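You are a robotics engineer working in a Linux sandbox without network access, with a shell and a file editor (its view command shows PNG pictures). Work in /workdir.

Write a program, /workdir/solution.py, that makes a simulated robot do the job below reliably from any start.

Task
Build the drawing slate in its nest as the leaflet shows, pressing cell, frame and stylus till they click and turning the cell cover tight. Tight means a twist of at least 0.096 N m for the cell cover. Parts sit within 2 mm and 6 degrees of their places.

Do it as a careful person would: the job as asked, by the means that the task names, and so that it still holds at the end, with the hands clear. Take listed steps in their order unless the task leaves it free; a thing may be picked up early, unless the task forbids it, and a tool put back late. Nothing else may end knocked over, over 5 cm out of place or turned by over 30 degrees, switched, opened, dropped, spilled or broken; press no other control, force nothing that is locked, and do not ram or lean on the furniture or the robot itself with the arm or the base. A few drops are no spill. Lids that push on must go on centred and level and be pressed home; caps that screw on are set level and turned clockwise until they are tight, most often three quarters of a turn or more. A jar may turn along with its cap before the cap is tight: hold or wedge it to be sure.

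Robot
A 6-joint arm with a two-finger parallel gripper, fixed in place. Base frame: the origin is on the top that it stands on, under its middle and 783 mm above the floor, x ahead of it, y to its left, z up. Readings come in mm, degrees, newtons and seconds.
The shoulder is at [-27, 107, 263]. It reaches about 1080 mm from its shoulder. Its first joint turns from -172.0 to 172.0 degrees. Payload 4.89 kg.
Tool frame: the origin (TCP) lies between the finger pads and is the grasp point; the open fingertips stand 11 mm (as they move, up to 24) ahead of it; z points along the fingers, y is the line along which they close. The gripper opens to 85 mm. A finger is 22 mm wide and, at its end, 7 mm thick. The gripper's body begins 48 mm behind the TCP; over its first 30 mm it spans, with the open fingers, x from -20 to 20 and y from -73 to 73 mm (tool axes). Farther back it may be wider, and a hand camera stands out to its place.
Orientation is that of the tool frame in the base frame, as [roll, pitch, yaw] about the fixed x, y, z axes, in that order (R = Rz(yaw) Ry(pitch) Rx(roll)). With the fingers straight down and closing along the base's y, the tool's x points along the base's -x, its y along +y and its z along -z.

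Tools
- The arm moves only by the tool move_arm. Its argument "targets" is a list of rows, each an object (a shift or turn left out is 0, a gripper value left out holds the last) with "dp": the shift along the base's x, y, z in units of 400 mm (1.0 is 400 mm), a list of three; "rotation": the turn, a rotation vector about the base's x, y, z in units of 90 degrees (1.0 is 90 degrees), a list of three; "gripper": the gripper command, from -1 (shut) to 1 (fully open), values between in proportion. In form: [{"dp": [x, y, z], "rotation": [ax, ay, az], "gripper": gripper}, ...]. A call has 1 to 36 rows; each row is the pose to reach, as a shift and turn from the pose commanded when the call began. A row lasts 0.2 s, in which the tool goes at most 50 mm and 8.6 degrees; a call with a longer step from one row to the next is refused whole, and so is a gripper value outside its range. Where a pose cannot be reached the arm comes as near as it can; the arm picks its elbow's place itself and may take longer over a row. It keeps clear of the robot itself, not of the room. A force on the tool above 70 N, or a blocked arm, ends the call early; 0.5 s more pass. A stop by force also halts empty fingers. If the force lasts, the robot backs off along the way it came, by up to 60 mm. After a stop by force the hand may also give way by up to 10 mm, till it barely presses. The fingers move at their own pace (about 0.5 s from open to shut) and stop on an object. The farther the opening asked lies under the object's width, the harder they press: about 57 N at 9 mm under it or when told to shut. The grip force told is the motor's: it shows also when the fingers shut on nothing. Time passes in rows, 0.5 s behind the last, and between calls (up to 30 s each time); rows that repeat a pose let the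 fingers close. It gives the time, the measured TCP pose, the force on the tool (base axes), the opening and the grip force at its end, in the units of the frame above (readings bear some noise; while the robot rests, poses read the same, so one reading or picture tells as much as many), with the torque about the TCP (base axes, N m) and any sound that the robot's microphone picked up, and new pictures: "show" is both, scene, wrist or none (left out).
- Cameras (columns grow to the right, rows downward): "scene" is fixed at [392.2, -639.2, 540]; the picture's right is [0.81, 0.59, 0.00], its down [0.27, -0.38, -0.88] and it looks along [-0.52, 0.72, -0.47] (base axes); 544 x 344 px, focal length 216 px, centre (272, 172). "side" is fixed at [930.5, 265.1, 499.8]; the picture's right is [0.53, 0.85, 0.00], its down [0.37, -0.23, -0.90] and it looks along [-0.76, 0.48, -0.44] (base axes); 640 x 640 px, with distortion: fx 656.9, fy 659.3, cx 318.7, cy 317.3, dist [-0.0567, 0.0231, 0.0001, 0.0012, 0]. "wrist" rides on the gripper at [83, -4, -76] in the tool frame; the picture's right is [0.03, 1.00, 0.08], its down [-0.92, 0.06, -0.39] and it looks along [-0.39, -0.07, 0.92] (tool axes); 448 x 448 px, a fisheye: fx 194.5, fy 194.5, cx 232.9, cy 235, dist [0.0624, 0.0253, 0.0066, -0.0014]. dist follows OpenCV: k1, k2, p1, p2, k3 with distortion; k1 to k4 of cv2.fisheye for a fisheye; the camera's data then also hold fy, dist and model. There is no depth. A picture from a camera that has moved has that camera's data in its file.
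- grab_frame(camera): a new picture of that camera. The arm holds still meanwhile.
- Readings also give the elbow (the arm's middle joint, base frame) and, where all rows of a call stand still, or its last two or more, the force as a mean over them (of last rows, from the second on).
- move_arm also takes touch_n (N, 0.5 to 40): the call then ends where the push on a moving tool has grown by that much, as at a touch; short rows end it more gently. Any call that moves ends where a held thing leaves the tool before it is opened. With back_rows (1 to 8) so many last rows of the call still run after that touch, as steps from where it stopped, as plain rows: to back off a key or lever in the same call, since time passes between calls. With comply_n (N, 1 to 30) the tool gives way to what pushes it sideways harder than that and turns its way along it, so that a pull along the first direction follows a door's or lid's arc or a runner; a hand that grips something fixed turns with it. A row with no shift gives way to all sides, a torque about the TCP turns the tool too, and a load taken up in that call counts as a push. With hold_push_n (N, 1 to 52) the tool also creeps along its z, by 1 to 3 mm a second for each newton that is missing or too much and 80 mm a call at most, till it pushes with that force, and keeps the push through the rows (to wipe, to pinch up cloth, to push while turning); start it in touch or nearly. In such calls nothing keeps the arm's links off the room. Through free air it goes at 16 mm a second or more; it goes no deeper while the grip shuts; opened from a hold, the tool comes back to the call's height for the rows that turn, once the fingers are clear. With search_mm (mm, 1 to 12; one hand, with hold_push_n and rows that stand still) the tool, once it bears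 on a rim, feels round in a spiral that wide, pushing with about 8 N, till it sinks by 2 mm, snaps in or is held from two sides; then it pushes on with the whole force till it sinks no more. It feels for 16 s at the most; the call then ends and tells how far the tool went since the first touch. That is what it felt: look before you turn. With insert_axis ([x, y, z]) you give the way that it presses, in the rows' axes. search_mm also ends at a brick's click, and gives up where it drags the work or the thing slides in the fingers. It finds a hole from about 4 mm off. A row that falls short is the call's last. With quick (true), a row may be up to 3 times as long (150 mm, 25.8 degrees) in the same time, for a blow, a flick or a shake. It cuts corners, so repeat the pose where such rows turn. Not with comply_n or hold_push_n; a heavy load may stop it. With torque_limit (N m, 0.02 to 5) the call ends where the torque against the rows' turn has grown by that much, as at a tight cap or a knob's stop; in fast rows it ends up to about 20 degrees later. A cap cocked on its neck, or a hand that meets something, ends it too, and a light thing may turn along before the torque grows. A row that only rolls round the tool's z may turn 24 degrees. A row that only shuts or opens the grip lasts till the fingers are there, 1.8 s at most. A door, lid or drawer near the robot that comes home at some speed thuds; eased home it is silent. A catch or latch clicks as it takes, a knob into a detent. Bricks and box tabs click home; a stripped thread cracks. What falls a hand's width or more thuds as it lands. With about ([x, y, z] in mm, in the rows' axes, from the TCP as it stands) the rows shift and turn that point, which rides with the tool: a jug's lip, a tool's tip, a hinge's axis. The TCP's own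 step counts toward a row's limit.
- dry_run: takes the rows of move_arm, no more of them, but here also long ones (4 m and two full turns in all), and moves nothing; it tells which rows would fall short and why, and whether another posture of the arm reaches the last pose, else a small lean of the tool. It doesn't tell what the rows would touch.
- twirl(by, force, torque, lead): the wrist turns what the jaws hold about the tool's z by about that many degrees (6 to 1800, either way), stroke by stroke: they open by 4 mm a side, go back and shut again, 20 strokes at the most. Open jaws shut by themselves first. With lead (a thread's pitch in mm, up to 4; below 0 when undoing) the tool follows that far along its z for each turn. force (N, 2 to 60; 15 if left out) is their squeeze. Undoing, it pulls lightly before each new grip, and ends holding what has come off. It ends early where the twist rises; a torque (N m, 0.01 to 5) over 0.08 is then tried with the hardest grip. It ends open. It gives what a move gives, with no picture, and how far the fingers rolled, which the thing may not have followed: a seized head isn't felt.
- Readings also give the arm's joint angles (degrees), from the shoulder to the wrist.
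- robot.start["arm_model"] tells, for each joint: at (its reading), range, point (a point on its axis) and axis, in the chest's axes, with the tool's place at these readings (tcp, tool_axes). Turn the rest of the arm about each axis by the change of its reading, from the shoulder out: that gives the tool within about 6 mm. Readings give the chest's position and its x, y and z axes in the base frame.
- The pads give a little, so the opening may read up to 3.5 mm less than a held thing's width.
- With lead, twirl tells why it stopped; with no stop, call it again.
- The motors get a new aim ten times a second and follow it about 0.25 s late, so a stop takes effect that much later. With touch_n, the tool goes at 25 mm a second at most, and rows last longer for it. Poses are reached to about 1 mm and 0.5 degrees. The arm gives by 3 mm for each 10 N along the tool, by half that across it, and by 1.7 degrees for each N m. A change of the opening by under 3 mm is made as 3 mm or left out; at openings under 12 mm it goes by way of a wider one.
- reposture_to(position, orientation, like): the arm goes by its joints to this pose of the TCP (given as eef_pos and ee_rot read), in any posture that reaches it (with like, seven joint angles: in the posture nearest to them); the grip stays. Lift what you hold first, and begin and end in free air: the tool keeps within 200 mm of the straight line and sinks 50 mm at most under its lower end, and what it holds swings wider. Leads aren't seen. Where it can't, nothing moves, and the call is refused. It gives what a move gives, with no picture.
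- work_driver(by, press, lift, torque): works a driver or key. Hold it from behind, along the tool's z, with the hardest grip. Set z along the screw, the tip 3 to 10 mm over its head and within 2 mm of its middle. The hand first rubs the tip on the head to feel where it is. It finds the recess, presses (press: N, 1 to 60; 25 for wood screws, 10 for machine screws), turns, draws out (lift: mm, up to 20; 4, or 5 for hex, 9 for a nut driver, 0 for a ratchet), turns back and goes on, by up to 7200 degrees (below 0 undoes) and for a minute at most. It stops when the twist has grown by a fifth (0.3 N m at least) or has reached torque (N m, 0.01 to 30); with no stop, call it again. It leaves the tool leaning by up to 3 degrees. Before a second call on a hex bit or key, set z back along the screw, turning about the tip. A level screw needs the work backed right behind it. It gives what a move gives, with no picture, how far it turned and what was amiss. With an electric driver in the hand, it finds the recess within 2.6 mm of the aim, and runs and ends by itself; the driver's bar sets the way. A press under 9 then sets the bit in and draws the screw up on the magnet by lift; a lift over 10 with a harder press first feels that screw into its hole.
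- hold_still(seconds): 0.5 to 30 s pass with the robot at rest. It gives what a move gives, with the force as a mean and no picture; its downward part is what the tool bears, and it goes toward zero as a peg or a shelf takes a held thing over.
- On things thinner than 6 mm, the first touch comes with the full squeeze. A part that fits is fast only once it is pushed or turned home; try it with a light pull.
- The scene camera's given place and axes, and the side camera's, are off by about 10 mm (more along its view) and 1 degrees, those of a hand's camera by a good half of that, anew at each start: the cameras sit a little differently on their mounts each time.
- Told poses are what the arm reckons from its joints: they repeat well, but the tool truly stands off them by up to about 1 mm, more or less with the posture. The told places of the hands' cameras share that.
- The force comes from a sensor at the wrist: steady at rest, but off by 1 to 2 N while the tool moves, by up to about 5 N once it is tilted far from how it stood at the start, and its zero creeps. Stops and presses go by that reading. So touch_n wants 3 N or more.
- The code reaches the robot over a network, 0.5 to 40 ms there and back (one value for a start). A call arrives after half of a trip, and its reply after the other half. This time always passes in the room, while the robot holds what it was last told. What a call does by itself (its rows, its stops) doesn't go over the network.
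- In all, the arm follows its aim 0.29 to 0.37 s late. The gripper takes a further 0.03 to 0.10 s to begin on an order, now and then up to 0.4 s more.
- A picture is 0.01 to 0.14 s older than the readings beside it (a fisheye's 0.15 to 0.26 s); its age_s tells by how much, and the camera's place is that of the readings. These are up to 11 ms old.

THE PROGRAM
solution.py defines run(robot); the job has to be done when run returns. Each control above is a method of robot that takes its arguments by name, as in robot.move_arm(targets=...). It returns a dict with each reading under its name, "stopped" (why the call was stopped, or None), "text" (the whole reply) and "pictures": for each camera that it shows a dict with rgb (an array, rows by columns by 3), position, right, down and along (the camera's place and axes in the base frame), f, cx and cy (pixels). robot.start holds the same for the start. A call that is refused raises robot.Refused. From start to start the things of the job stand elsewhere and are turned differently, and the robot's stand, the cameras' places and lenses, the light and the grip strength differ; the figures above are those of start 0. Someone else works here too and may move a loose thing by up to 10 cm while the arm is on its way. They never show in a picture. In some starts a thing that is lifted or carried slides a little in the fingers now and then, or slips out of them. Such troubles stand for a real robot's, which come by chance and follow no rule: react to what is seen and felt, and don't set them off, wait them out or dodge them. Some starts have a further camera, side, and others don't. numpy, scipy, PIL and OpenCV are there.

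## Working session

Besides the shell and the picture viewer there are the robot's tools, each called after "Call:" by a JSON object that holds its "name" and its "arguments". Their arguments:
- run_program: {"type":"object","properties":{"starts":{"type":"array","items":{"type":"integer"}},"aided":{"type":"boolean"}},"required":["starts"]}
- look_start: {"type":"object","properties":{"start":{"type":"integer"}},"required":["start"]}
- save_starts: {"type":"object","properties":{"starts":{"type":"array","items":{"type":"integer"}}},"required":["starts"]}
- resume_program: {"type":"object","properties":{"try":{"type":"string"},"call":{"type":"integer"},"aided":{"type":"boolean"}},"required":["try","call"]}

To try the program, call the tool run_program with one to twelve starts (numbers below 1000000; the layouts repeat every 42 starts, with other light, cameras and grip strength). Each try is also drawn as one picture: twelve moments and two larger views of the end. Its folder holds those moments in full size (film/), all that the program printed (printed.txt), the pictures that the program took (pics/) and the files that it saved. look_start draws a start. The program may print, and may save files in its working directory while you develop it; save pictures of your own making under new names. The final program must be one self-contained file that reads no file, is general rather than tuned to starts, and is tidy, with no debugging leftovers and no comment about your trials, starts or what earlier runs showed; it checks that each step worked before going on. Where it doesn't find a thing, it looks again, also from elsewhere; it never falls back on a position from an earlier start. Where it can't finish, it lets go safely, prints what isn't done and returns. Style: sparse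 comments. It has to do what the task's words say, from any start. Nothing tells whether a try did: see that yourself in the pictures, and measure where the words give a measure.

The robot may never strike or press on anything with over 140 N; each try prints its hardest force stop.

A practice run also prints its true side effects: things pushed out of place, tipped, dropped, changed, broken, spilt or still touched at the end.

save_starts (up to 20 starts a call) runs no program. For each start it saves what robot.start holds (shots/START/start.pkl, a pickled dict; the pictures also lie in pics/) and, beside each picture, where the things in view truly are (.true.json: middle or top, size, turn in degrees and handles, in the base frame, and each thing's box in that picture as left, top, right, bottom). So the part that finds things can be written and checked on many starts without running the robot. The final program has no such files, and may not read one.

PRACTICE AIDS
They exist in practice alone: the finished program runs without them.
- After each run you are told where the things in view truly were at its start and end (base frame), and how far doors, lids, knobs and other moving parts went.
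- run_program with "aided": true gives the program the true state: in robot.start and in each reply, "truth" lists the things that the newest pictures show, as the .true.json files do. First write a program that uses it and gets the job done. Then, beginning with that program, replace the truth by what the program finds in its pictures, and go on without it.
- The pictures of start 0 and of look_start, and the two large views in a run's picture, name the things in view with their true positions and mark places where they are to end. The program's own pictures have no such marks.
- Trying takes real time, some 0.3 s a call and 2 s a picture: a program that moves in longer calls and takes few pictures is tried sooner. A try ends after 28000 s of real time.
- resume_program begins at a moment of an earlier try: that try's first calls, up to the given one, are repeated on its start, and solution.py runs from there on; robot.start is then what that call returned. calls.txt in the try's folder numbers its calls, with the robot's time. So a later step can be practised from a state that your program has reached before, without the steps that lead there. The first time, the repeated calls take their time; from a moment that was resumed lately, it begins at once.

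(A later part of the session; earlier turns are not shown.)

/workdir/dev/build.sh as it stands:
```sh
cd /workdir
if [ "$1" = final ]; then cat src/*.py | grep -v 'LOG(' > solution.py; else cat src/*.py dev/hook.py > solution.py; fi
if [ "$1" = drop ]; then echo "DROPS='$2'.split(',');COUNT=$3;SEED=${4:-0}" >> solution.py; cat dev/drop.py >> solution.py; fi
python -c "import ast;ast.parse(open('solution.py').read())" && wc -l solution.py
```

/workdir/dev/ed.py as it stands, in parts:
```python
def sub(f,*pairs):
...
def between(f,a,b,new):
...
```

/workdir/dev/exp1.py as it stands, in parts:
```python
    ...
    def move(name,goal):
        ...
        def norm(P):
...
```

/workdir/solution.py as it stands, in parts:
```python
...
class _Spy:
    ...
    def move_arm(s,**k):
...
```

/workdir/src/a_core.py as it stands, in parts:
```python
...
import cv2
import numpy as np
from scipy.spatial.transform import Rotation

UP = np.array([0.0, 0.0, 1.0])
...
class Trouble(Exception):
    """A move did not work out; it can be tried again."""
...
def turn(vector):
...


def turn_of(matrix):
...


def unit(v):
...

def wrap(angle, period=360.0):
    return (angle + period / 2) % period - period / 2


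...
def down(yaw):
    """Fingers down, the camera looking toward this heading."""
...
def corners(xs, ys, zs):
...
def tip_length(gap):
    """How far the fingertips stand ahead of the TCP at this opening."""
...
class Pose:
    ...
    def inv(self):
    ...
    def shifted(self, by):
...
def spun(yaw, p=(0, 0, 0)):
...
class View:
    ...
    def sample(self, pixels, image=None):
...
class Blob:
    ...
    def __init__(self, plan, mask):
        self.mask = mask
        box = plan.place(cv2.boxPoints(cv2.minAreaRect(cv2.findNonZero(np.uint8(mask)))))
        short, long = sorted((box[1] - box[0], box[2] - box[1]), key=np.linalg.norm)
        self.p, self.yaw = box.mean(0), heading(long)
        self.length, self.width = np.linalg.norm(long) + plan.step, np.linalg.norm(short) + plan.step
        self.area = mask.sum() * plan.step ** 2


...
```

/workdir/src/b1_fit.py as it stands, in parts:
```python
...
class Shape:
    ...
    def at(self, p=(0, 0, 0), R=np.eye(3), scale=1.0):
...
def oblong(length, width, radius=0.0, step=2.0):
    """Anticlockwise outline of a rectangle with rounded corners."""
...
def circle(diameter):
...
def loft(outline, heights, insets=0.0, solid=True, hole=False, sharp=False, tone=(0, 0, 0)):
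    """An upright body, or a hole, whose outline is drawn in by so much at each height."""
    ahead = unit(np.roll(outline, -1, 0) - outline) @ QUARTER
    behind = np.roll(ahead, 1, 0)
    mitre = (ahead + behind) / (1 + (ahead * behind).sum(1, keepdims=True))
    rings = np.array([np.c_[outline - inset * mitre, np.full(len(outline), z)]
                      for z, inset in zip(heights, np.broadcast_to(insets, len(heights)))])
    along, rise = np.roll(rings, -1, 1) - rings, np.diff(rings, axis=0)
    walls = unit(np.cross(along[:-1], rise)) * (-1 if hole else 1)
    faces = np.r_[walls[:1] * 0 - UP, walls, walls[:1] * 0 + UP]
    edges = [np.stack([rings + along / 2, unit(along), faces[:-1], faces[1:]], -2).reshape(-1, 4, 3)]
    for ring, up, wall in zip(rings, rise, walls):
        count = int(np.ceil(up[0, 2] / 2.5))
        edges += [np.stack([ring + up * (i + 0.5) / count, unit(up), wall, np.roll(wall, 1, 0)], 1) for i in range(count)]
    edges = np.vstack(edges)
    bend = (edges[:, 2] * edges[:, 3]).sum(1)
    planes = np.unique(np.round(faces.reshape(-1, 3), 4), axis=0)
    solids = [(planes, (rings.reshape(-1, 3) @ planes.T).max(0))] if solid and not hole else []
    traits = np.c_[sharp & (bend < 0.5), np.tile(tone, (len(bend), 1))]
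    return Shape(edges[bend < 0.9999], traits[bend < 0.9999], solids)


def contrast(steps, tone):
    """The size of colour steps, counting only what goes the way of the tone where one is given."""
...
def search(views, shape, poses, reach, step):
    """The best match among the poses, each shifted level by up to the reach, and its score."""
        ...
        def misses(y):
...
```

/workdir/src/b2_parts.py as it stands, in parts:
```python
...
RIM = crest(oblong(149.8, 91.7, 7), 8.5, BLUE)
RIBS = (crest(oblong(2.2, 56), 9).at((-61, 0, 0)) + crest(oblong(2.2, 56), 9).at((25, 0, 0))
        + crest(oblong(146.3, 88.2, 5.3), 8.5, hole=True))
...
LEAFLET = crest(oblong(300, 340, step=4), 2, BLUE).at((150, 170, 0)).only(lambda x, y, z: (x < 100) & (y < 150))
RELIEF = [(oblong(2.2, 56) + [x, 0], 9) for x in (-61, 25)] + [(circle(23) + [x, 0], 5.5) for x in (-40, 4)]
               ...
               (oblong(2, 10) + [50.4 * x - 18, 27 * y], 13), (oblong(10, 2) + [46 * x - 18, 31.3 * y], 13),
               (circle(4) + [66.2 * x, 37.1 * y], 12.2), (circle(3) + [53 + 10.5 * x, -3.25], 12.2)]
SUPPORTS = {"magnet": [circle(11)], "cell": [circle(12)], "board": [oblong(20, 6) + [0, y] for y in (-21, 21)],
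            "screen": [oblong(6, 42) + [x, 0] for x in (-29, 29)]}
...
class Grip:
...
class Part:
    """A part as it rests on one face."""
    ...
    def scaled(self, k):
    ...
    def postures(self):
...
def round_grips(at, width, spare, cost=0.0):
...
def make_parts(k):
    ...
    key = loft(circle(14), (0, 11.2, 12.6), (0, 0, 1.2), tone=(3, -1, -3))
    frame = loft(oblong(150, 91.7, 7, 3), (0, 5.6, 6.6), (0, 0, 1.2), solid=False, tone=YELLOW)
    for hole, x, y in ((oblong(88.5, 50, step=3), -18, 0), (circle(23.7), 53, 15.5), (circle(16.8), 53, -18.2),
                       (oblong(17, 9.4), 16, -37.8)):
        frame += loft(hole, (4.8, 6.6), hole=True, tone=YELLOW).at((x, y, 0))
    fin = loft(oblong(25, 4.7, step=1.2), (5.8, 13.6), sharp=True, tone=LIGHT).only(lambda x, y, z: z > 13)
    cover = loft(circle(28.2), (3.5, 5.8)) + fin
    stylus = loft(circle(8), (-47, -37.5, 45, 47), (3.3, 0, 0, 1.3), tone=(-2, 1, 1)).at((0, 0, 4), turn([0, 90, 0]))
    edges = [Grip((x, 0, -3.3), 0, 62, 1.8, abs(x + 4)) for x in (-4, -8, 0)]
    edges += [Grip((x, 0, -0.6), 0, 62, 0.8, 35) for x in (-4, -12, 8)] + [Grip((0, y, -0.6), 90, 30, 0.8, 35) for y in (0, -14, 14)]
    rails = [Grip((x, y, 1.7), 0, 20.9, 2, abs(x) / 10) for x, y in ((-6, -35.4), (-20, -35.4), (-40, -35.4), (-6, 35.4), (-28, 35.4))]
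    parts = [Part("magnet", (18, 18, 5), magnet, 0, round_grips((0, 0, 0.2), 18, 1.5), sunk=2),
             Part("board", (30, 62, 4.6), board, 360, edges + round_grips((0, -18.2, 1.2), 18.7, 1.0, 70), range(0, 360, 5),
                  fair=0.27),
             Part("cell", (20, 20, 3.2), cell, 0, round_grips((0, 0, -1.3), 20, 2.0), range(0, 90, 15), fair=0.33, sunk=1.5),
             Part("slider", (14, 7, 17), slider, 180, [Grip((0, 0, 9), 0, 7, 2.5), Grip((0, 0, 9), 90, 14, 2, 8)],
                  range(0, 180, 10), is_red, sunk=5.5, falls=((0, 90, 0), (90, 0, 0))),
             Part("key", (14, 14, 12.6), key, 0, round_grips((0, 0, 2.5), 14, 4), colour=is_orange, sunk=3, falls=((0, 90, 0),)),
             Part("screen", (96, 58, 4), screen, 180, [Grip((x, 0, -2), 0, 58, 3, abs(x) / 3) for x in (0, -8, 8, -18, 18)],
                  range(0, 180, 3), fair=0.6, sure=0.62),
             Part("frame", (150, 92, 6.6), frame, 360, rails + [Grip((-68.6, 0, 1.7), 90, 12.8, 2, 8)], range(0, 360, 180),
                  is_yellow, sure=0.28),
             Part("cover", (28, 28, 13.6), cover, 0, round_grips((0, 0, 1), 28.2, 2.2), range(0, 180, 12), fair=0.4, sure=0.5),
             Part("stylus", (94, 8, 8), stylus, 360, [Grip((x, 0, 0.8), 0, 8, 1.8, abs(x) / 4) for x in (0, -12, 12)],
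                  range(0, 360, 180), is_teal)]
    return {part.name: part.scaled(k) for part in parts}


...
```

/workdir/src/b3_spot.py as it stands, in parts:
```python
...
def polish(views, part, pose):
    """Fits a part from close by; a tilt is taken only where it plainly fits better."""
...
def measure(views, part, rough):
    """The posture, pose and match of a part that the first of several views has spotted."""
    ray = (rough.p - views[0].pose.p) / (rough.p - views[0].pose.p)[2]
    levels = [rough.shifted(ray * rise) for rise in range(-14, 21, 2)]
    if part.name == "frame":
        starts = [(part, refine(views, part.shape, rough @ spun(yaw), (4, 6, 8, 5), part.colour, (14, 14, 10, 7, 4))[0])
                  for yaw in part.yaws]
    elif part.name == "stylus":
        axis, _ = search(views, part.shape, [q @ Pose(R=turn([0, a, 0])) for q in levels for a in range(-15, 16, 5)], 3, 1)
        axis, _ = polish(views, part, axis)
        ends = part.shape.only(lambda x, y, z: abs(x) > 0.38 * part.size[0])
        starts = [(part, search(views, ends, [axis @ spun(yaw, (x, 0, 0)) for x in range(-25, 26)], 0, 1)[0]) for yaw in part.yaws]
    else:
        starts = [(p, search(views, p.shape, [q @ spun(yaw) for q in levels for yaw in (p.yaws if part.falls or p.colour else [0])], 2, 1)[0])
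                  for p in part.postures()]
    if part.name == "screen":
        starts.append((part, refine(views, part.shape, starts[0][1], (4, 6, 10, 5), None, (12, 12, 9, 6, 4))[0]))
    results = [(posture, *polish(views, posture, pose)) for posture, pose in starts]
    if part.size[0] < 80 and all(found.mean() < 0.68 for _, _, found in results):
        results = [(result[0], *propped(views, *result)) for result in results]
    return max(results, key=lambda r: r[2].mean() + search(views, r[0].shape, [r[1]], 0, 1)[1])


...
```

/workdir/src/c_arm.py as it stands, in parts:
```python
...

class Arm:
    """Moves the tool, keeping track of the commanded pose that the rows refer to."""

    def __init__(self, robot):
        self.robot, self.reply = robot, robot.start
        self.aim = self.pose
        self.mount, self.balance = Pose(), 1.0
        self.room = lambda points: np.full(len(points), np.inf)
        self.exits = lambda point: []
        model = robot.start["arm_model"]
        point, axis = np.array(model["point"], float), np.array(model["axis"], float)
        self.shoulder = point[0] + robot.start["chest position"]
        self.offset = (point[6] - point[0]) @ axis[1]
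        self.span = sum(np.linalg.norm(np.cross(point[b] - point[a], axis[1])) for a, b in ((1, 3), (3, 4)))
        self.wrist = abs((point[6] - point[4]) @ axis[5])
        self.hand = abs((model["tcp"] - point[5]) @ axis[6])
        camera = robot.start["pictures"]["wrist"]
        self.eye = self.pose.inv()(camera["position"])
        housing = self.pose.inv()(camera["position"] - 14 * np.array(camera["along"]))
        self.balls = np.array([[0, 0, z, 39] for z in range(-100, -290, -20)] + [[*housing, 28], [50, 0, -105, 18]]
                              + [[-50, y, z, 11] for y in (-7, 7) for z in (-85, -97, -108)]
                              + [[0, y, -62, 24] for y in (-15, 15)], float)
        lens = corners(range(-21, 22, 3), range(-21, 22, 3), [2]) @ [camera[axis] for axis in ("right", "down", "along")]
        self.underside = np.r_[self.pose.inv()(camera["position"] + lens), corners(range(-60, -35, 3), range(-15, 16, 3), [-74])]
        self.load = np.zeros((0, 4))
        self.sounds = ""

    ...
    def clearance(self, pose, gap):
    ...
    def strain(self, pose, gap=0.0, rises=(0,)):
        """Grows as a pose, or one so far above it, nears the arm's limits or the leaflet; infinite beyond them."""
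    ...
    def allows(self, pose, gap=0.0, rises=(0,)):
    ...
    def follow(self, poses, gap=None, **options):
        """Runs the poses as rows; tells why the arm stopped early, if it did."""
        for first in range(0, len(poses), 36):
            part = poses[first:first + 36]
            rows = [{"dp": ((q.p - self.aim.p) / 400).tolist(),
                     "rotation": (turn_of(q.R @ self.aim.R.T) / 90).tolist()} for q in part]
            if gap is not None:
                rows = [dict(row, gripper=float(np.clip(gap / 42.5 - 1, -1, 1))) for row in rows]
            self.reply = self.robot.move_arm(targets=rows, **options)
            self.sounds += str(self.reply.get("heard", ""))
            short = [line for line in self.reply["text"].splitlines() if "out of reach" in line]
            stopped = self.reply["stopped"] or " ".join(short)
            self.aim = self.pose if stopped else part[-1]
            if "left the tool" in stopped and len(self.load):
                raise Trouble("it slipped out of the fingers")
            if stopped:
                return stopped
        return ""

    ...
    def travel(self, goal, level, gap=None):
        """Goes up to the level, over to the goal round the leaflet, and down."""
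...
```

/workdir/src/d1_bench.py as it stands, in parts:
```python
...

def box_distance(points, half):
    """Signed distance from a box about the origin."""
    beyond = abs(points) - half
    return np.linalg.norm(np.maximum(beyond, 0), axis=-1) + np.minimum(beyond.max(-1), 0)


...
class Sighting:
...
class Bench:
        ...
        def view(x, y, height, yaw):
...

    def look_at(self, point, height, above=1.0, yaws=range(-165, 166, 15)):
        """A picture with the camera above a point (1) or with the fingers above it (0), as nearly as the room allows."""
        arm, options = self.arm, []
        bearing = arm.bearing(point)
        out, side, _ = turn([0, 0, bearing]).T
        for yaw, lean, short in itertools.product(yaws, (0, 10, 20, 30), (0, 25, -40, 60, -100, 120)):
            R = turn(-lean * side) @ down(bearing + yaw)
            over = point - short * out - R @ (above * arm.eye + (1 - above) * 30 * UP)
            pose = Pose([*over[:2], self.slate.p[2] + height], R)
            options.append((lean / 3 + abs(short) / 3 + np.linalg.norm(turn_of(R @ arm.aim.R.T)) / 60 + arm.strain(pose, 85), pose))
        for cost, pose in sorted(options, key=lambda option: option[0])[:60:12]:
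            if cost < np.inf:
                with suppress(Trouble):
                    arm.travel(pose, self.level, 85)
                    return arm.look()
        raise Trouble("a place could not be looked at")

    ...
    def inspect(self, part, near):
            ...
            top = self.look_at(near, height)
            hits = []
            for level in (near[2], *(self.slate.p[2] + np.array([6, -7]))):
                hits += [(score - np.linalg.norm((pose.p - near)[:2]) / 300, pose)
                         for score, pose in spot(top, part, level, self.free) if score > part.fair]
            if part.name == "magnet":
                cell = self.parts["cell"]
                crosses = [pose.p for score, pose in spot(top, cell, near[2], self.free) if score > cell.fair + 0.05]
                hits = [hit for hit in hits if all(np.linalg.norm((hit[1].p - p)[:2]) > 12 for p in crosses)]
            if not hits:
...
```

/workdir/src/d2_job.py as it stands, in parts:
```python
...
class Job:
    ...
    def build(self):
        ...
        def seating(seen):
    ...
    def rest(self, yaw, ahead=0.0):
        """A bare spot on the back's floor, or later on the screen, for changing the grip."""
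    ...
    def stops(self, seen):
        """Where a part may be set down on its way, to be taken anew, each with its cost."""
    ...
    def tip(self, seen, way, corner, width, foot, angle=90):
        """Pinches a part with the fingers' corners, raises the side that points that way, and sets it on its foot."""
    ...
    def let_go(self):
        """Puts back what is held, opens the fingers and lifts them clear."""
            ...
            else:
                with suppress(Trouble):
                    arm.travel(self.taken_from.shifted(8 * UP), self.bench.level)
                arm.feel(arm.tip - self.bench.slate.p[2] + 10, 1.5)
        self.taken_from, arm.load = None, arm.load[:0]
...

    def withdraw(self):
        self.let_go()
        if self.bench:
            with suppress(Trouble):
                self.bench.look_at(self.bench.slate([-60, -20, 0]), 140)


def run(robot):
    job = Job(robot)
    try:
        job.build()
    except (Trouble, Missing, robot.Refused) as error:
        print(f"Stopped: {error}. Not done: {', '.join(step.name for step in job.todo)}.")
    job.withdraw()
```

```bash
cd /workdir && cat dev/ed.py; sh dev/build.sh final && python -m pyflakes solution.py; awk '{ if (length>140) a++; else if (length>130) b++; else if (length>120) c++ } END {print a,b,c}' solution.py; grep -c '"""' solution.py; grep -c '#' solution.py
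cat > dev/unused.py <<'E'
import ast,re,collections
src=open('solution.py').read(); t=ast.parse(src)
loads=collections.Counter()
for n in ast.walk(t):
    if isinstance(n,ast.Name) and isinstance(n.ctx,ast.Load): loads[n.id]+=1
    if isinstance(n,ast.Attribute) and isinstance(n.ctx,ast.Load): loads[n.attr]+=1
for n in ast.walk(t):
    if isinstance(n,(ast.FunctionDef,ast.ClassDef)) and not loads[n.name] and not n.name.startswith('__'): print('def',n.name)
    if isinstance(n,ast.Attribute) and isinstance(n.ctx,ast.Store) and not loads[n.attr]: print('attr',n.attr,n.lineno)
    if isinstance(n,ast.Name) and isinstance(n.ctx,ast.Store) and not loads[n.id] and n.id!='_': print('name',n.id,n.lineno)
    if isinstance(n,(ast.Import,ast.ImportFrom)):
        for a in n.names:
            if not loads[a.asname or a.name]: print('import',a.name)
    if isinstance(n,ast.FunctionDef):
        L={m.id for m in ast.walk(n) if isinstance(m,ast.Name) and isinstance(m.ctx,ast.Load)}
        for a in n.args.args:
            if a.arg not in L and a.arg!='self': print('arg',n.name,a.arg)
        for m in ast.walk(n):
            if isinstance(m,ast.Name) and isinstance(m.ctx,ast.Store) and m.id not in L and m.id!='_': print('local',n.name,m.id)
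E
python dev/unused.py
```

```text
def sub(f,*pairs):
    s=open(f).read()
    for a,b in zip(pairs[::2],pairs[1::2]):
        assert s.count(a)==1,(f,a,s.count(a)); s=s.replace(a,b)
    open(f,'w').write(s)
def between(f,a,b,new):
    s=open(f).read(); assert s.count(a)==1,(a,s.count(a)); i=s.index(a); j=s.index(b,i+1) if b else len(s)
    open(f,'w').write(s[:i]+new+s[j:])
1564 solution.py
1 9 32
84
24
python3.13: No module named pyflakes
```

```bash
cd /workdir && python - <<'E'
import ast,collections
src=open('solution.py').read(); t=ast.parse(src)
A=collections.Counter(n.attr for n in ast.walk(t) if isinstance(n,ast.Attribute) and isinstance(n.ctx,ast.Load))
for n in ast.walk(t):
    if isinstance(n,ast.Attribute) and isinstance(n.ctx,ast.Store) and not A[n.attr]: print('attr',n.attr,n.lineno)
    if isinstance(n,ast.ClassDef):
        for m in n.body:
            if isinstance(m,ast.AnnAssign) and not A[m.target.id]: print('field',n.name,m.target.id)
            if isinstance(m,ast.FunctionDef) and not A[m.name] and m.name[:2]!='__': print('method',n.name,m.name)
E
grep -n '' src/*.py | grep -v 'LOG(' | awk -F: '{l=length($0)-length($1)-length($2)-2; if (l>120) print l": "$0}'
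```

```text
attr area 202
122: src/b1_fit.py:78:        edges += [np.stack([ring + up * (i + 0.5) / count, unit(up), wall, np.roll(wall, 1, 0)], 1) for i in range(count)]
123: src/b1_fit.py:102:                steps = contrast(view.sample(pixels - 1.2 * across) - view.sample(pixels + 1.2 * across), body.tone[index])
124: src/b1_fit.py:143:        slopes = np.array([(misses(x + 0.01 * spread * np.eye(len(x))[i]) - miss) * 100 for i in free] + [miss * 0 + 0.2]).T
122: src/b1_fit.py:147:            change = -np.linalg.solve(slopes.T * weight @ slopes + np.eye(len(prior)), slopes.T @ (weight * miss) + prior)
124: src/b2_parts.py:29:    RELIEF += [(oblong(2, 92) + [74 * x, 0], 8.5), (oblong(150, 2) + [0, 45 * y], 8.5), (oblong(16, 2) + [53, 26 * y], 6.6),
123: src/b2_parts.py:63:        return replace(self, size=np.multiply(self.size, k), shape=self.shape.at(scale=k), sunk=self.sunk * k, grips=grips)
133: src/b2_parts.py:104:    edges += [Grip((x, 0, -0.6), 0, 62, 0.8, 35) for x in (-4, -12, 8)] + [Grip((0, y, -0.6), 90, 30, 0.8, 35) for y in (0, -14, 14)]
135: src/b2_parts.py:105:    rails = [Grip((x, y, 1.7), 0, 20.9, 2, abs(x) / 10) for x, y in ((-6, -35.4), (-20, -35.4), (-40, -35.4), (-6, 35.4), (-28, 35.4))]
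124: src/b2_parts.py:107:             Part("board", (30, 62, 4.6), board, 360, edges + round_grips((0, -18.2, 1.2), 18.7, 1.0, 70), range(0, 360, 5),
125: src/b2_parts.py:109:             Part("cell", (20, 20, 3.2), cell, 0, round_grips((0, 0, -1.3), 20, 2.0), range(0, 90, 15), fair=0.33, sunk=1.5),
129: src/b2_parts.py:112:             Part("key", (14, 14, 12.6), key, 0, round_grips((0, 0, 2.5), 14, 4), colour=is_orange, sunk=3, falls=((0, 90, 0),)),
124: src/b2_parts.py:113:             Part("screen", (96, 58, 4), screen, 180, [Grip((x, 0, -2), 0, 58, 3, abs(x) / 3) for x in (0, -8, 8, -18, 18)],
123: src/b2_parts.py:115:             Part("frame", (150, 92, 6.6), frame, 360, rails + [Grip((-68.6, 0, 1.7), 90, 12.8, 2, 8)], range(0, 360, 180),
127: src/b2_parts.py:117:             Part("cover", (28, 28, 13.6), cover, 0, round_grips((0, 0, 1), 28.2, 2.2), range(0, 180, 12), fair=0.4, sure=0.5),
123: src/b2_parts.py:126:    changes = {"cell": [dict(blank, sure=0.47)], "cover": [dict(blank, sure=0.62)], "key": [{"colour": None, "fair": 0.2}],
124: src/b2_parts.py:165:    for shape, inside, reaches in ((RIM, is_blue, (24, 16, 12, 9, 6, 4, 3)), (RIM + RIBS, None, (4, 3, 3, 2, 2, 1.5, 1.5))):
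128: src/b3_spot.py:16:                step = (across @ tone if tone.any() else np.linalg.norm(across, axis=-1)) - 0.7 * np.linalg.norm(along, axis=-1)
123: src/b3_spot.py:95:        axis, _ = search(views, part.shape, [q @ Pose(R=turn([0, a, 0])) for q in levels for a in range(-15, 16, 5)], 3, 1)
131: src/b3_spot.py:98:        starts = [(part, search(views, ends, [axis @ spun(yaw, (x, 0, 0)) for x in range(-25, 26)], 0, 1)[0]) for yaw in part.yaws]
142: src/b3_spot.py:100:        starts = [(p, search(views, p.shape, [q @ spun(yaw) for q in levels for yaw in (p.yaws if part.falls or p.colour else [0])], 2, 1)[0])
125: src/b3_spot.py:134:    falls = np.maximum(0, -np.diff(view.sample(middle + (radii[:, None] + offsets)[..., None] * ways[:, None])[..., 0])) ** 2
121: src/c_arm.py:25:        lens = corners(range(-21, 22, 3), range(-21, 22, 3), [2]) @ [camera[axis] for axis in ("right", "down", "along")]
129: src/c_arm.py:26:        self.underside = np.r_[self.pose.inv()(camera["position"] + lens), corners(range(-60, -35, 3), range(-15, 16, 3), [-74])]
129: src/c_arm.py:68:        margins = np.array([spare - 8, 168 - abs(roll), 2 * min(self.clearance(pose.shifted(rise * UP), gap) for rise in rises)])
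125: src/c_arm.py:144:        """Sinks slowly; tells whether it met something. The sensor is noisy on the move, so an early touch has to repeat."""
123: src/c_arm.py:166:        self.aim = self.aim.shifted(along * ((self.pose.p - self.aim.p) @ along - 0.29 * (self.reply["ft_force"] @ along)))
121: src/d1_bench.py:93:        """A picture with the camera above a point (1) or with the fingers above it (0), as nearly as the room allows."""
132: src/d1_bench.py:101:            options.append((lean / 3 + abs(short) / 3 + np.linalg.norm(turn_of(R @ arm.aim.R.T)) / 60 + arm.strain(pose, 85), pose))
134: src/d1_bench.py:118:            corner, _ = search([*nest_views, *views], LEAFLET, [self.slate @ spun(a, (118, -85, -8)) for a in range(-8, 9, 2)], 30, 2)
124: src/d1_bench.py:122:            hits = [(score - np.linalg.norm((pose.p - view.pose.p)[:2]) / 2500, pose) for view in views if self.wanted(name)
127: src/d1_bench.py:182:                views.append(self.look_at(near, height, 0, [yaw for yaw in range(-165, 166, 15) if abs(wrap(yaw - now)) > 65]))
124: src/d1_bench.py:200:                        self.posts += [seen.pose(self.scale * outline @ np.eye(2, 3)) for outline in SUPPORTS.get(name, [])]
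124: src/d2_job.py:22:            cost = grip.cost + abs(lean) / 2 + 1.5 * abs(shift) + 2 * abs(aside) + 6 * lost + 20 * max(0, lost - grip.spare)
121: src/d2_job.py:95:        """Looks whether the loose-fitting parts still sit in place, and takes up again the steps of those that don't."""
138: src/d2_job.py:143:            stops = [(extra + 10 + 25 * self.regrips + seating(Sighting(seen.part, pose)).cost, pose) for extra, pose in self.stops(seen)]
140: src/d2_job.py:198:            return cost + np.interp(deep, (0, spare, spare + 1, spare + 10), (0, 3 * spare, 40, 70)) @ (1, 0.25) if deep[0] < 16 else np.inf
133: src/d2_job.py:205:                move.cost += 25 * sum(np.linalg.norm(q.p - tool.p) < 7 and abs(q.R[:, 1] @ tool.R[:, 1]) > 0.8 for q in self.blocked)
123: src/d2_job.py:304:            goals = [(abs(yaw) / 2, self.rest(yaw - 90 + pose.yaw - way)) for yaw in (0, -15, 15, -60, 60, -120, 120, 180)]
121: src/d2_job.py:310:        """Lays an upturned cell aslant on a magnet, or a cover on the screen, or tips it past its balance from there."""
132: src/d2_job.py:321:        self.tip(seen, slate.yaw - 90, corner, seen.part.size[0], middle + slate.R @ [0, 14, 6], 90 if seen.pose.tilt > 14 else 102)
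122: src/d2_job.py:364:        tools = [Pose(top + (tip_length(gap) + 8) * UP, down(goal.yaw + yaw)) for yaw in range(0, 360, 180 if gap else 5)]
123: src/d2_job.py:365:        arm.travel(min(tools, key=lambda q: (arm.strain(q, gap, (-8, 16)), -arm.clearance(q, gap))), self.bench.level, gap)
```

```bash
cd /workdir && mkdir -p bak && cp -r src bak/src_047 && cat > dev/e.py <<'E'
from ed import *
import glob,re
for f in glob.glob('src/*.py'):
    s=open(f).read().replace('np.linalg.norm(','norm(')
    s=re.sub(r'norm\(\(([\w.]+) - ([\w.]+)\)\[:2\]\)',r'apart(\1, \2)',s)
    open(f,'w').write(s)
sub('src/a_core.py',
"import numpy as np\n","import numpy as np\nfrom numpy.linalg import norm\n",
"def wrap(angle","def apart(a, b):\n    return norm((a - b)[:2])\n\n\ndef wrap(angle",
"        self.area = mask.sum() * plan.step ** 2\n","")
sub('src/b1_fit.py',
"""        edges += [np.stack([ring + up * (i + 0.5) / count, unit(up), wall, np.roll(wall, 1, 0)], 1) for i in range(count)]
""","""        for i in range(count):
            edges.append(np.stack([foot + up * (i + 0.5) / count, unit(up), wall, np.roll(wall, 1, 0)], 1))
""",
"for ring, up, wall in zip","for foot, up, wall in zip",
"""                steps = contrast(view.sample(pixels - 1.2 * across) - view.sample(pixels + 1.2 * across), body.tone[index])
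""","""                inner, outer = view.sample(pixels - 1.2 * across), view.sample(pixels + 1.2 * across)
                steps = contrast(inner - outer, body.tone[index])
""",
"""        slopes = np.array([(misses(x + 0.01 * spread * np.eye(len(x))[i]) - miss) * 100 for i in free] + [miss * 0 + 0.2]).T
""","""        slopes = [(misses(x + 0.01 * nudge) - miss) * 100 for nudge in np.diag(spread)[free]]
        slopes = np.array(slopes + [np.full(len(miss), 0.2)]).T
""",
"""            change = -np.linalg.solve(slopes.T * weight @ slopes + np.eye(len(prior)), slopes.T @ (weight * miss) + prior)
""","""            weighted = slopes.T * weight
            change = -np.linalg.solve(weighted @ slopes + np.eye(len(prior)), weighted @ miss + prior)
""")
sub('src/b2_parts.py',
"""    RELIEF += [(oblong(2, 92) + [74 * x, 0], 8.5), (oblong(150, 2) + [0, 45 * y], 8.5), (oblong(16, 2) + [53, 26 * y], 6.6),
""","""    RELIEF += [(oblong(2, 92) + [74 * x, 0], 8.5), (oblong(150, 2) + [0, 45 * y], 8.5),
""",
"""(circle(3) + [53 + 10.5 * x, -3.25], 12.2)]
""","""(circle(3) + [53 + 10.5 * x, -3.25], 12.2),
               (oblong(16, 2) + [53, 26 * y], 6.6)]
""",
"""        return replace(self, size=np.multiply(self.size, k), shape=self.shape.at(scale=k), sunk=self.sunk * k, grips=grips)
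""","""        size = np.multiply(self.size, k)
        return replace(self, size=size, shape=self.shape.at(scale=k), sunk=self.sunk * k, grips=grips)
""",
"""    changes = {"cell": [dict(blank, sure=0.47)], "cover": [dict(blank, sure=0.62)], "key": [{"colour": None, "fair": 0.2}],
               "magnet": [{"fair": 0.3}], "screen": [{"fair": 0.2}], "board": [{"fair": 0.15}],
""","""    changes = {"magnet": [{"fair": 0.3}],
               "board": [{"fair": 0.15}],
               "cell": [dict(blank, sure=0.47)],
               "key": [{"colour": None, "fair": 0.2}],
               "screen": [{"fair": 0.2}],
               "cover": [dict(blank, sure=0.62)],
""",
"""    for shape, inside, reaches in ((RIM, is_blue, (24, 16, 12, 9, 6, 4, 3)), (RIM + RIBS, None, (4, 3, 3, 2, 2, 1.5, 1.5))):
""","""    stages = (RIM, is_blue, (24, 16, 12, 9, 6, 4, 3)), (RIM + RIBS, None, (4, 3, 3, 2, 2, 1.5, 1.5))
    for shape, inside, reaches in stages:
""")
between('src/b2_parts.py',"    edges = [Grip((x, 0, -3.3)","    return {part.name: part.scaled(k)",
'''    board_grips = ([Grip((x, 0, -3.3), 0, 62, 1.8, abs(x + 4)) for x in (-4, -8, 0)]
                   + [Grip((x, 0, -0.6), 0, 62, 0.8, 35) for x in (-4, -12, 8)]
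                   + [Grip((0, y, -0.6), 90, 30, 0.8, 35) for y in (0, -14, 14)]
                   + round_grips((0, -18.2, 1.2), 18.7, 1.0, 70))
    slider_grips = [Grip((0, 0, 9), 0, 7, 2.5), Grip((0, 0, 9), 90, 14, 2, 8)]
    screen_grips = [Grip((x, 0, -2), 0, 58, 3, abs(x) / 3) for x in (0, -8, 8, -18, 18)]
    rails = (-6, -35.4), (-20, -35.4), (-40, -35.4), (-6, 35.4), (-28, 35.4)
    frame_grips = [Grip((x, y, 1.7), 0, 20.9, 2, abs(x) / 10) for x, y in rails] + [Grip((-68.6, 0, 1.7), 90, 12.8, 2, 8)]
    stylus_grips = [Grip((x, 0, 0.8), 0, 8, 1.8, abs(x) / 4) for x in (0, -12, 12)]
    parts = [
        Part("magnet", (18, 18, 5), magnet, 0, round_grips((0, 0, 0.2), 18, 1.5), sunk=2),
        Part("board", (30, 62, 4.6), board, 360, board_grips, range(0, 360, 5), fair=0.27),
        Part("cell", (20, 20, 3.2), cell, 0, round_grips((0, 0, -1.3), 20, 2.0), range(0, 90, 15), fair=0.33, sunk=1.5),
        Part("slider", (14, 7, 17), slider, 180, slider_grips, range(0, 180, 10), is_red, sunk=5.5,
             falls=((0, 90, 0), (90, 0, 0))),
        Part("key", (14, 14, 12.6), key, 0, round_grips((0, 0, 2.5), 14, 4), colour=is_orange, sunk=3,
             falls=((0, 90, 0),)),
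        Part("screen", (96, 58, 4), screen, 180, screen_grips, range(0, 180, 3), fair=0.6, sure=0.62),
        Part("frame", (150, 92, 6.6), frame, 360, frame_grips, range(0, 360, 180), is_yellow, sure=0.28),
        Part("cover", (28, 28, 13.6), cover, 0, round_grips((0, 0, 1), 28.2, 2.2), range(0, 180, 12), fair=0.4,
             sure=0.5),
        Part("stylus", (94, 8, 8), stylus, 360, stylus_grips, range(0, 360, 180), is_teal),
    ]
''')
sub('src/b2_parts.py',"""    frame_grips = [Grip((x, y, 1.7), 0, 20.9, 2, abs(x) / 10) for x, y in rails] + [Grip((-68.6, 0, 1.7), 90, 12.8, 2, 8)]
""","""    frame_grips = [Grip((x, y, 1.7), 0, 20.9, 2, abs(x) / 10) for x, y in rails]
    frame_grips.append(Grip((-68.6, 0, 1.7), 90, 12.8, 2, 8))
""")
sub('src/b3_spot.py',
"""                step = (across @ tone if tone.any() else norm(across, axis=-1)) - 0.7 * norm(along, axis=-1)
""","""                step = (across @ tone if tone.any() else norm(across, axis=-1)) - 0.7 * norm(along, axis=-1)
""",
"""        axis, _ = search(views, part.shape, [q @ Pose(R=turn([0, a, 0])) for q in levels for a in range(-15, 16, 5)], 3, 1)
        axis, _ = polish(views, part, axis)
""","""        slants = [q @ Pose(R=turn([0, angle, 0])) for q in levels for angle in range(-15, 16, 5)]
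        axis, _ = polish(views, part, best(part.shape, slants, 3))
""",
"""        starts = [(part, search(views, ends, [axis @ spun(yaw, (x, 0, 0)) for x in range(-25, 26)], 0, 1)[0]) for yaw in part.yaws]
""","""        starts = [(part, best(ends, [axis @ spun(yaw, (x, 0, 0)) for x in range(-25, 26)], 0)) for yaw in part.yaws]
""",
"""        starts = [(p, search(views, p.shape, [q @ spun(yaw) for q in levels for yaw in (p.yaws if part.falls or p.colour else [0])], 2, 1)[0])
                  for p in part.postures()]
""","""        starts = []
        for posture in part.postures():
            yaws = posture.yaws if part.falls or part.colour else [0]
            starts.append((posture, best(posture.shape, [q @ spun(yaw) for q in levels for yaw in yaws], 2)))
""",
"""    ray = (rough.p - views[0].pose.p) /""","""    def best(shape, poses, reach):
        return search(views, shape, poses, reach, 1)[0]
    ray = (rough.p - views[0].pose.p) /""",
"""    falls = np.maximum(0, -np.diff(view.sample(middle + (radii[:, None] + offsets)[..., None] * ways[:, None])[..., 0])) ** 2
""","""    reds = view.sample(middle + (radii[:, None] + offsets)[..., None] * ways[:, None])[..., 0]
    falls = np.maximum(0, -np.diff(reds)) ** 2
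""")
sub('src/c_arm.py',
"""        self.eye = self.pose.inv()(camera["position"])
        housing = self.pose.inv()(camera["position"] - 14 * np.array(camera["along"]))
        self.balls = np.array([[0, 0, z, 39] for z in range(-100, -290, -20)] + [[*housing, 28], [50, 0, -105, 18]]
""","""        lens = self.pose.inv() @ Pose(camera["position"], np.c_[camera["right"], camera["down"], camera["along"]])
        self.eye, housing = lens.p, lens(-14 * UP)
        self.balls = np.array([[0, 0, z, 39] for z in range(-100, -290, -20)] + [[*housing, 28], [50, 0, -105, 18]]
""",
"""        lens = corners(range(-21, 22, 3), range(-21, 22, 3), [2]) @ [camera[axis] for axis in ("right", "down", "along")]
        self.underside = np.r_[self.pose.inv()(camera["position"] + lens), corners(range(-60, -35, 3), range(-15, 16, 3), [-74])]
""","""        self.underside = np.r_[lens(corners(range(-21, 22, 3), range(-21, 22, 3), [2])),
                               corners(range(-60, -35, 3), range(-15, 16, 3), [-74])]
""",
"""        margins = np.array([spare - 8, 168 - abs(roll), 2 * min(self.clearance(pose.shifted(rise * UP), gap) for rise in rises)])
""","""        room = min(self.clearance(pose.shifted(rise * UP), gap) for rise in rises)
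        margins = np.array([spare - 8, 168 - abs(roll), 2 * room])
""",
'''"""Sinks slowly; tells whether it met something. The sensor is noisy on the move, so an early touch has to repeat."""''',
'''"""Tells whether sinking met something; the sensor is noisy on the move, so an early touch has to repeat."""''',
"""        self.aim = self.aim.shifted(along * ((self.pose.p - self.aim.p) @ along - 0.29 * (self.reply["ft_force"] @ along)))
""","""        unloaded = self.pose.p - GIVE * np.array(self.reply["ft_force"])
        self.aim = self.aim.shifted(along * ((unloaded - self.aim.p) @ along))
""",
"""class Arm:
""","""GIVE = 0.29  # mm for each newton along the tool


class Arm:
""")
sub('src/d1_bench.py',
'''"""A picture with the camera above a point (1) or with the fingers above it (0), as nearly as the room allows."""''',
'''"""A picture with the camera (1) or the fingers (0) above a point, as nearly as the room allows."""''',
"""            options.append((lean / 3 + abs(short) / 3 + norm(turn_of(R @ arm.aim.R.T)) / 60 + arm.strain(pose, 85), pose))
""","""            cost = lean / 3 + abs(short) / 3 + norm(turn_of(R @ arm.aim.R.T)) / 60 + arm.strain(pose, 85)
            options.append((cost, pose))
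""",
"""            corner, _ = search([*nest_views, *views], LEAFLET, [self.slate @ spun(a, (118, -85, -8)) for a in range(-8, 9, 2)], 30, 2)
""","""            beyond = [self.slate @ spun(yaw, (118, -85, -8)) for yaw in range(-8, 9, 2)]
            corner, _ = search([*nest_views, *views], LEAFLET, beyond, 30, 2)
""",
"""            with suppress(Trouble):
                views.append(self.look_at(near, height, 0, [yaw for yaw in range(-165, 166, 15) if abs(wrap(yaw - now)) > 65]))
""","""            with suppress(Trouble):
                views.append(self.look_at(near, height, 0, [yaw for yaw in HAND_YAWS if abs(wrap(yaw - now)) > 65]))
""",
"yaws=range(-165, 166, 15)):","yaws=HAND_YAWS):",
"def box_distance(","HAND_YAWS = range(-165, 166, 15)\n\n\ndef box_distance(",
"""                        self.posts += [seen.pose(self.scale * outline @ np.eye(2, 3)) for outline in SUPPORTS.get(name, [])]
""","""                        self.posts += [seen.pose(self.scale * post @ np.eye(2, 3)) for post in SUPPORTS.get(name, [])]
""")
sub('src/d2_job.py',
"""            cost = grip.cost + abs(lean) / 2 + 1.5 * abs(shift) + 2 * abs(aside) + 6 * lost + 20 * max(0, lost - grip.spare)
""","""            cost = grip.cost + abs(lean) / 2 + 1.5 * abs(shift) + 2 * abs(aside)
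            cost += 6 * lost + 20 * max(0, lost - grip.spare)
""",
'''"""Looks whether the loose-fitting parts still sit in place, and takes up again the steps of those that don't."""''',
'''"""Takes up again the steps of loose-fitting parts that are no longer seen in their seats."""''',
"""            stops = [(extra + 10 + 25 * self.regrips + seating(Sighting(seen.part, pose)).cost, pose) for extra, pose in self.stops(seen)]
""","""            stops = [(extra + 10 + 25 * self.regrips + seating(Sighting(seen.part, pose)).cost, pose)
                     for extra, pose in self.stops(seen)]
""",
"""            return cost + np.interp(deep, (0, spare, spare + 1, spare + 10), (0, 3 * spare, 40, 70)) @ (1, 0.25) if deep[0] < 16 else np.inf
""","""            cost += np.interp(deep, (0, spare, spare + 1, spare + 10), (0, 3 * spare, 40, 70)) @ (1, 0.25)
            return cost if deep[0] < 16 else np.inf
""",
"""                move.cost += 25 * sum(norm(q.p - tool.p) < 7 and abs(q.R[:, 1] @ tool.R[:, 1]) > 0.8 for q in self.blocked)
""","""                failed = [q for q in self.blocked if norm(q.p - tool.p) < 7 and abs(q.R[:, 1] @ tool.R[:, 1]) > 0.8]
                move.cost += 25 * len(failed)
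""",
"""            goals = [(abs(yaw) / 2, self.rest(yaw - 90 + pose.yaw - way)) for yaw in (0, -15, 15, -60, 60, -120, 120, 180)]
""","""            yaws = 0, -15, 15, -60, 60, -120, 120, 180
            goals = [(abs(yaw) / 2, self.rest(yaw - 90 + pose.yaw - way)) for yaw in yaws]
""",
'''"""Lays an upturned cell aslant on a magnet, or a cover on the screen, or tips it past its balance from there."""''',
'''"""Lays an upturned cell or cover aslant on a seated part, or tips it past its balance from there."""''',
"""        self.tip(seen, slate.yaw - 90, corner, seen.part.size[0], middle + slate.R @ [0, 14, 6], 90 if seen.pose.tilt > 14 else 102)
""","""        foot = middle + slate.R @ [0, 14, 6]
        self.tip(seen, slate.yaw - 90, corner, seen.part.size[0], foot, 90 if seen.pose.tilt > 14 else 102)
""",
"""        tools = [Pose(top + (tip_length(gap) + 8) * UP, down(goal.yaw + yaw)) for yaw in range(0, 360, 180 if gap else 5)]
        arm.travel(min(tools, key=lambda q: (arm.strain(q, gap, (-8, 16)), -arm.clearance(q, gap))), self.bench.level, gap)
""","""        over = top + (tip_length(gap) + 8) * UP
        tools = [Pose(over, down(goal.yaw + yaw)) for yaw in range(0, 360, 180 if gap else 5)]
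        tool = min(tools, key=lambda q: (arm.strain(q, gap, (-8, 16)), -arm.clearance(q, gap)))
        arm.travel(tool, self.bench.level, gap)
""")
between('src/d2_job.py',"    def withdraw(self):",None,'''    def withdraw(self):
        with suppress(Trouble):
            self.let_go()
            if self.bench:
                self.bench.look_at(self.bench.slate([-60, -20, 0]), 140)


def run(robot):
    job = Job(robot)
    try:
        job.build()
    except Exception as error:
        print(f"Stopped: {error}. Not done: {', '.join(step.name for step in job.todo) or 'the last check'}.")
    job.withdraw()
''')
sub('src/c_arm.py',"""            self.reply = self.robot.move_arm(targets=rows, **options)
""","""            try:
                self.reply = self.robot.move_arm(targets=rows, **options)
            except self.robot.Refused as refusal:
                raise Trouble(str(refusal)) from refusal
""")
E
python dev/e.py && sh dev/build.sh final && python dev/unused.py; awk 'length>120 {print FILENAME": "FNR": "length}' solution.py; grep -n 'apart(' solution.py | cut -c1-150
```

```text
1612 solution.py
38:def apart(a, b):
871:            if apart(goal.p, self.pose.p) < 0.3 + 0.05 * count:
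1035:            hits = [(score - apart(pose.p, view.pose.p) / 2500, pose) for view in views if self.wanted(name)
1078:                hits += [(score - apart(pose.p, near) / 300, pose)
1087:            near, off = rough.p, apart(rough.p, near)
1466:        if apart(middle, prop) > (4 if cell else 10) or skew(R) > 0.15:
```

```bash
cd /workdir && sed -i 's/norm((hit\[1\].p - p)\[:2\])/apart(hit[1].p, p)/' src/d1_bench.py && sh dev/build.sh final && python - <<'E'
import ast
t=ast.parse(open('solution.py').read())
n=0
for f in ast.walk(t):
    if isinstance(f,(ast.FunctionDef,ast.ClassDef)):
        n+=1
        if ast.get_docstring(f): print(f.name,f.end_lineno-f.lineno,end='; ')
print(n)
E
```

```text
1612 solution.py
Trouble 1; Missing 1; swing 3; down 2; tip_length 2; View 56; Plan 16; Blob 8; spot_nest 12; Shape 42; oblong 7; loft 20; contrast 2; search 14; find_edges 17; fit 26; crest 2; Part 35; guises 10; calibrate 12; refine 8; sweep 18; spot 32; levelled 6; polish 6; propped 7; measure 24; sag 3; unevenness 4; chamfer_vote 15; Arm 173; box_distance 3; Bench 211; Move 6; finger_points 5; clutter 7; _clear_mask 14; shown 11; traced 10; tip 2; bearing 3; posture 9; strain 5; line 8; follow 20; through 7; travel 18; settle 6; feel 6; sink 6; push 6; bareness 4; room_unseen 3; exits 3; look_at 16; survey 20; others 2; free 16; inspect 28; trays 7; relief 25; review 9; install 15; bring 28; uncovered 10; rest 3; stops 5; clearings 10; choose 26; pick 33; insert 18; shelve 5; stand_up 17; turn_over 13; tip 5; finish 11; caught 2; on_seat 6; arc 11; tighten 22; screw 14; let_go 13; 180
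```

```bash
cd /workdir && sh dev/build.sh
```

```text
1688 solution.py
```

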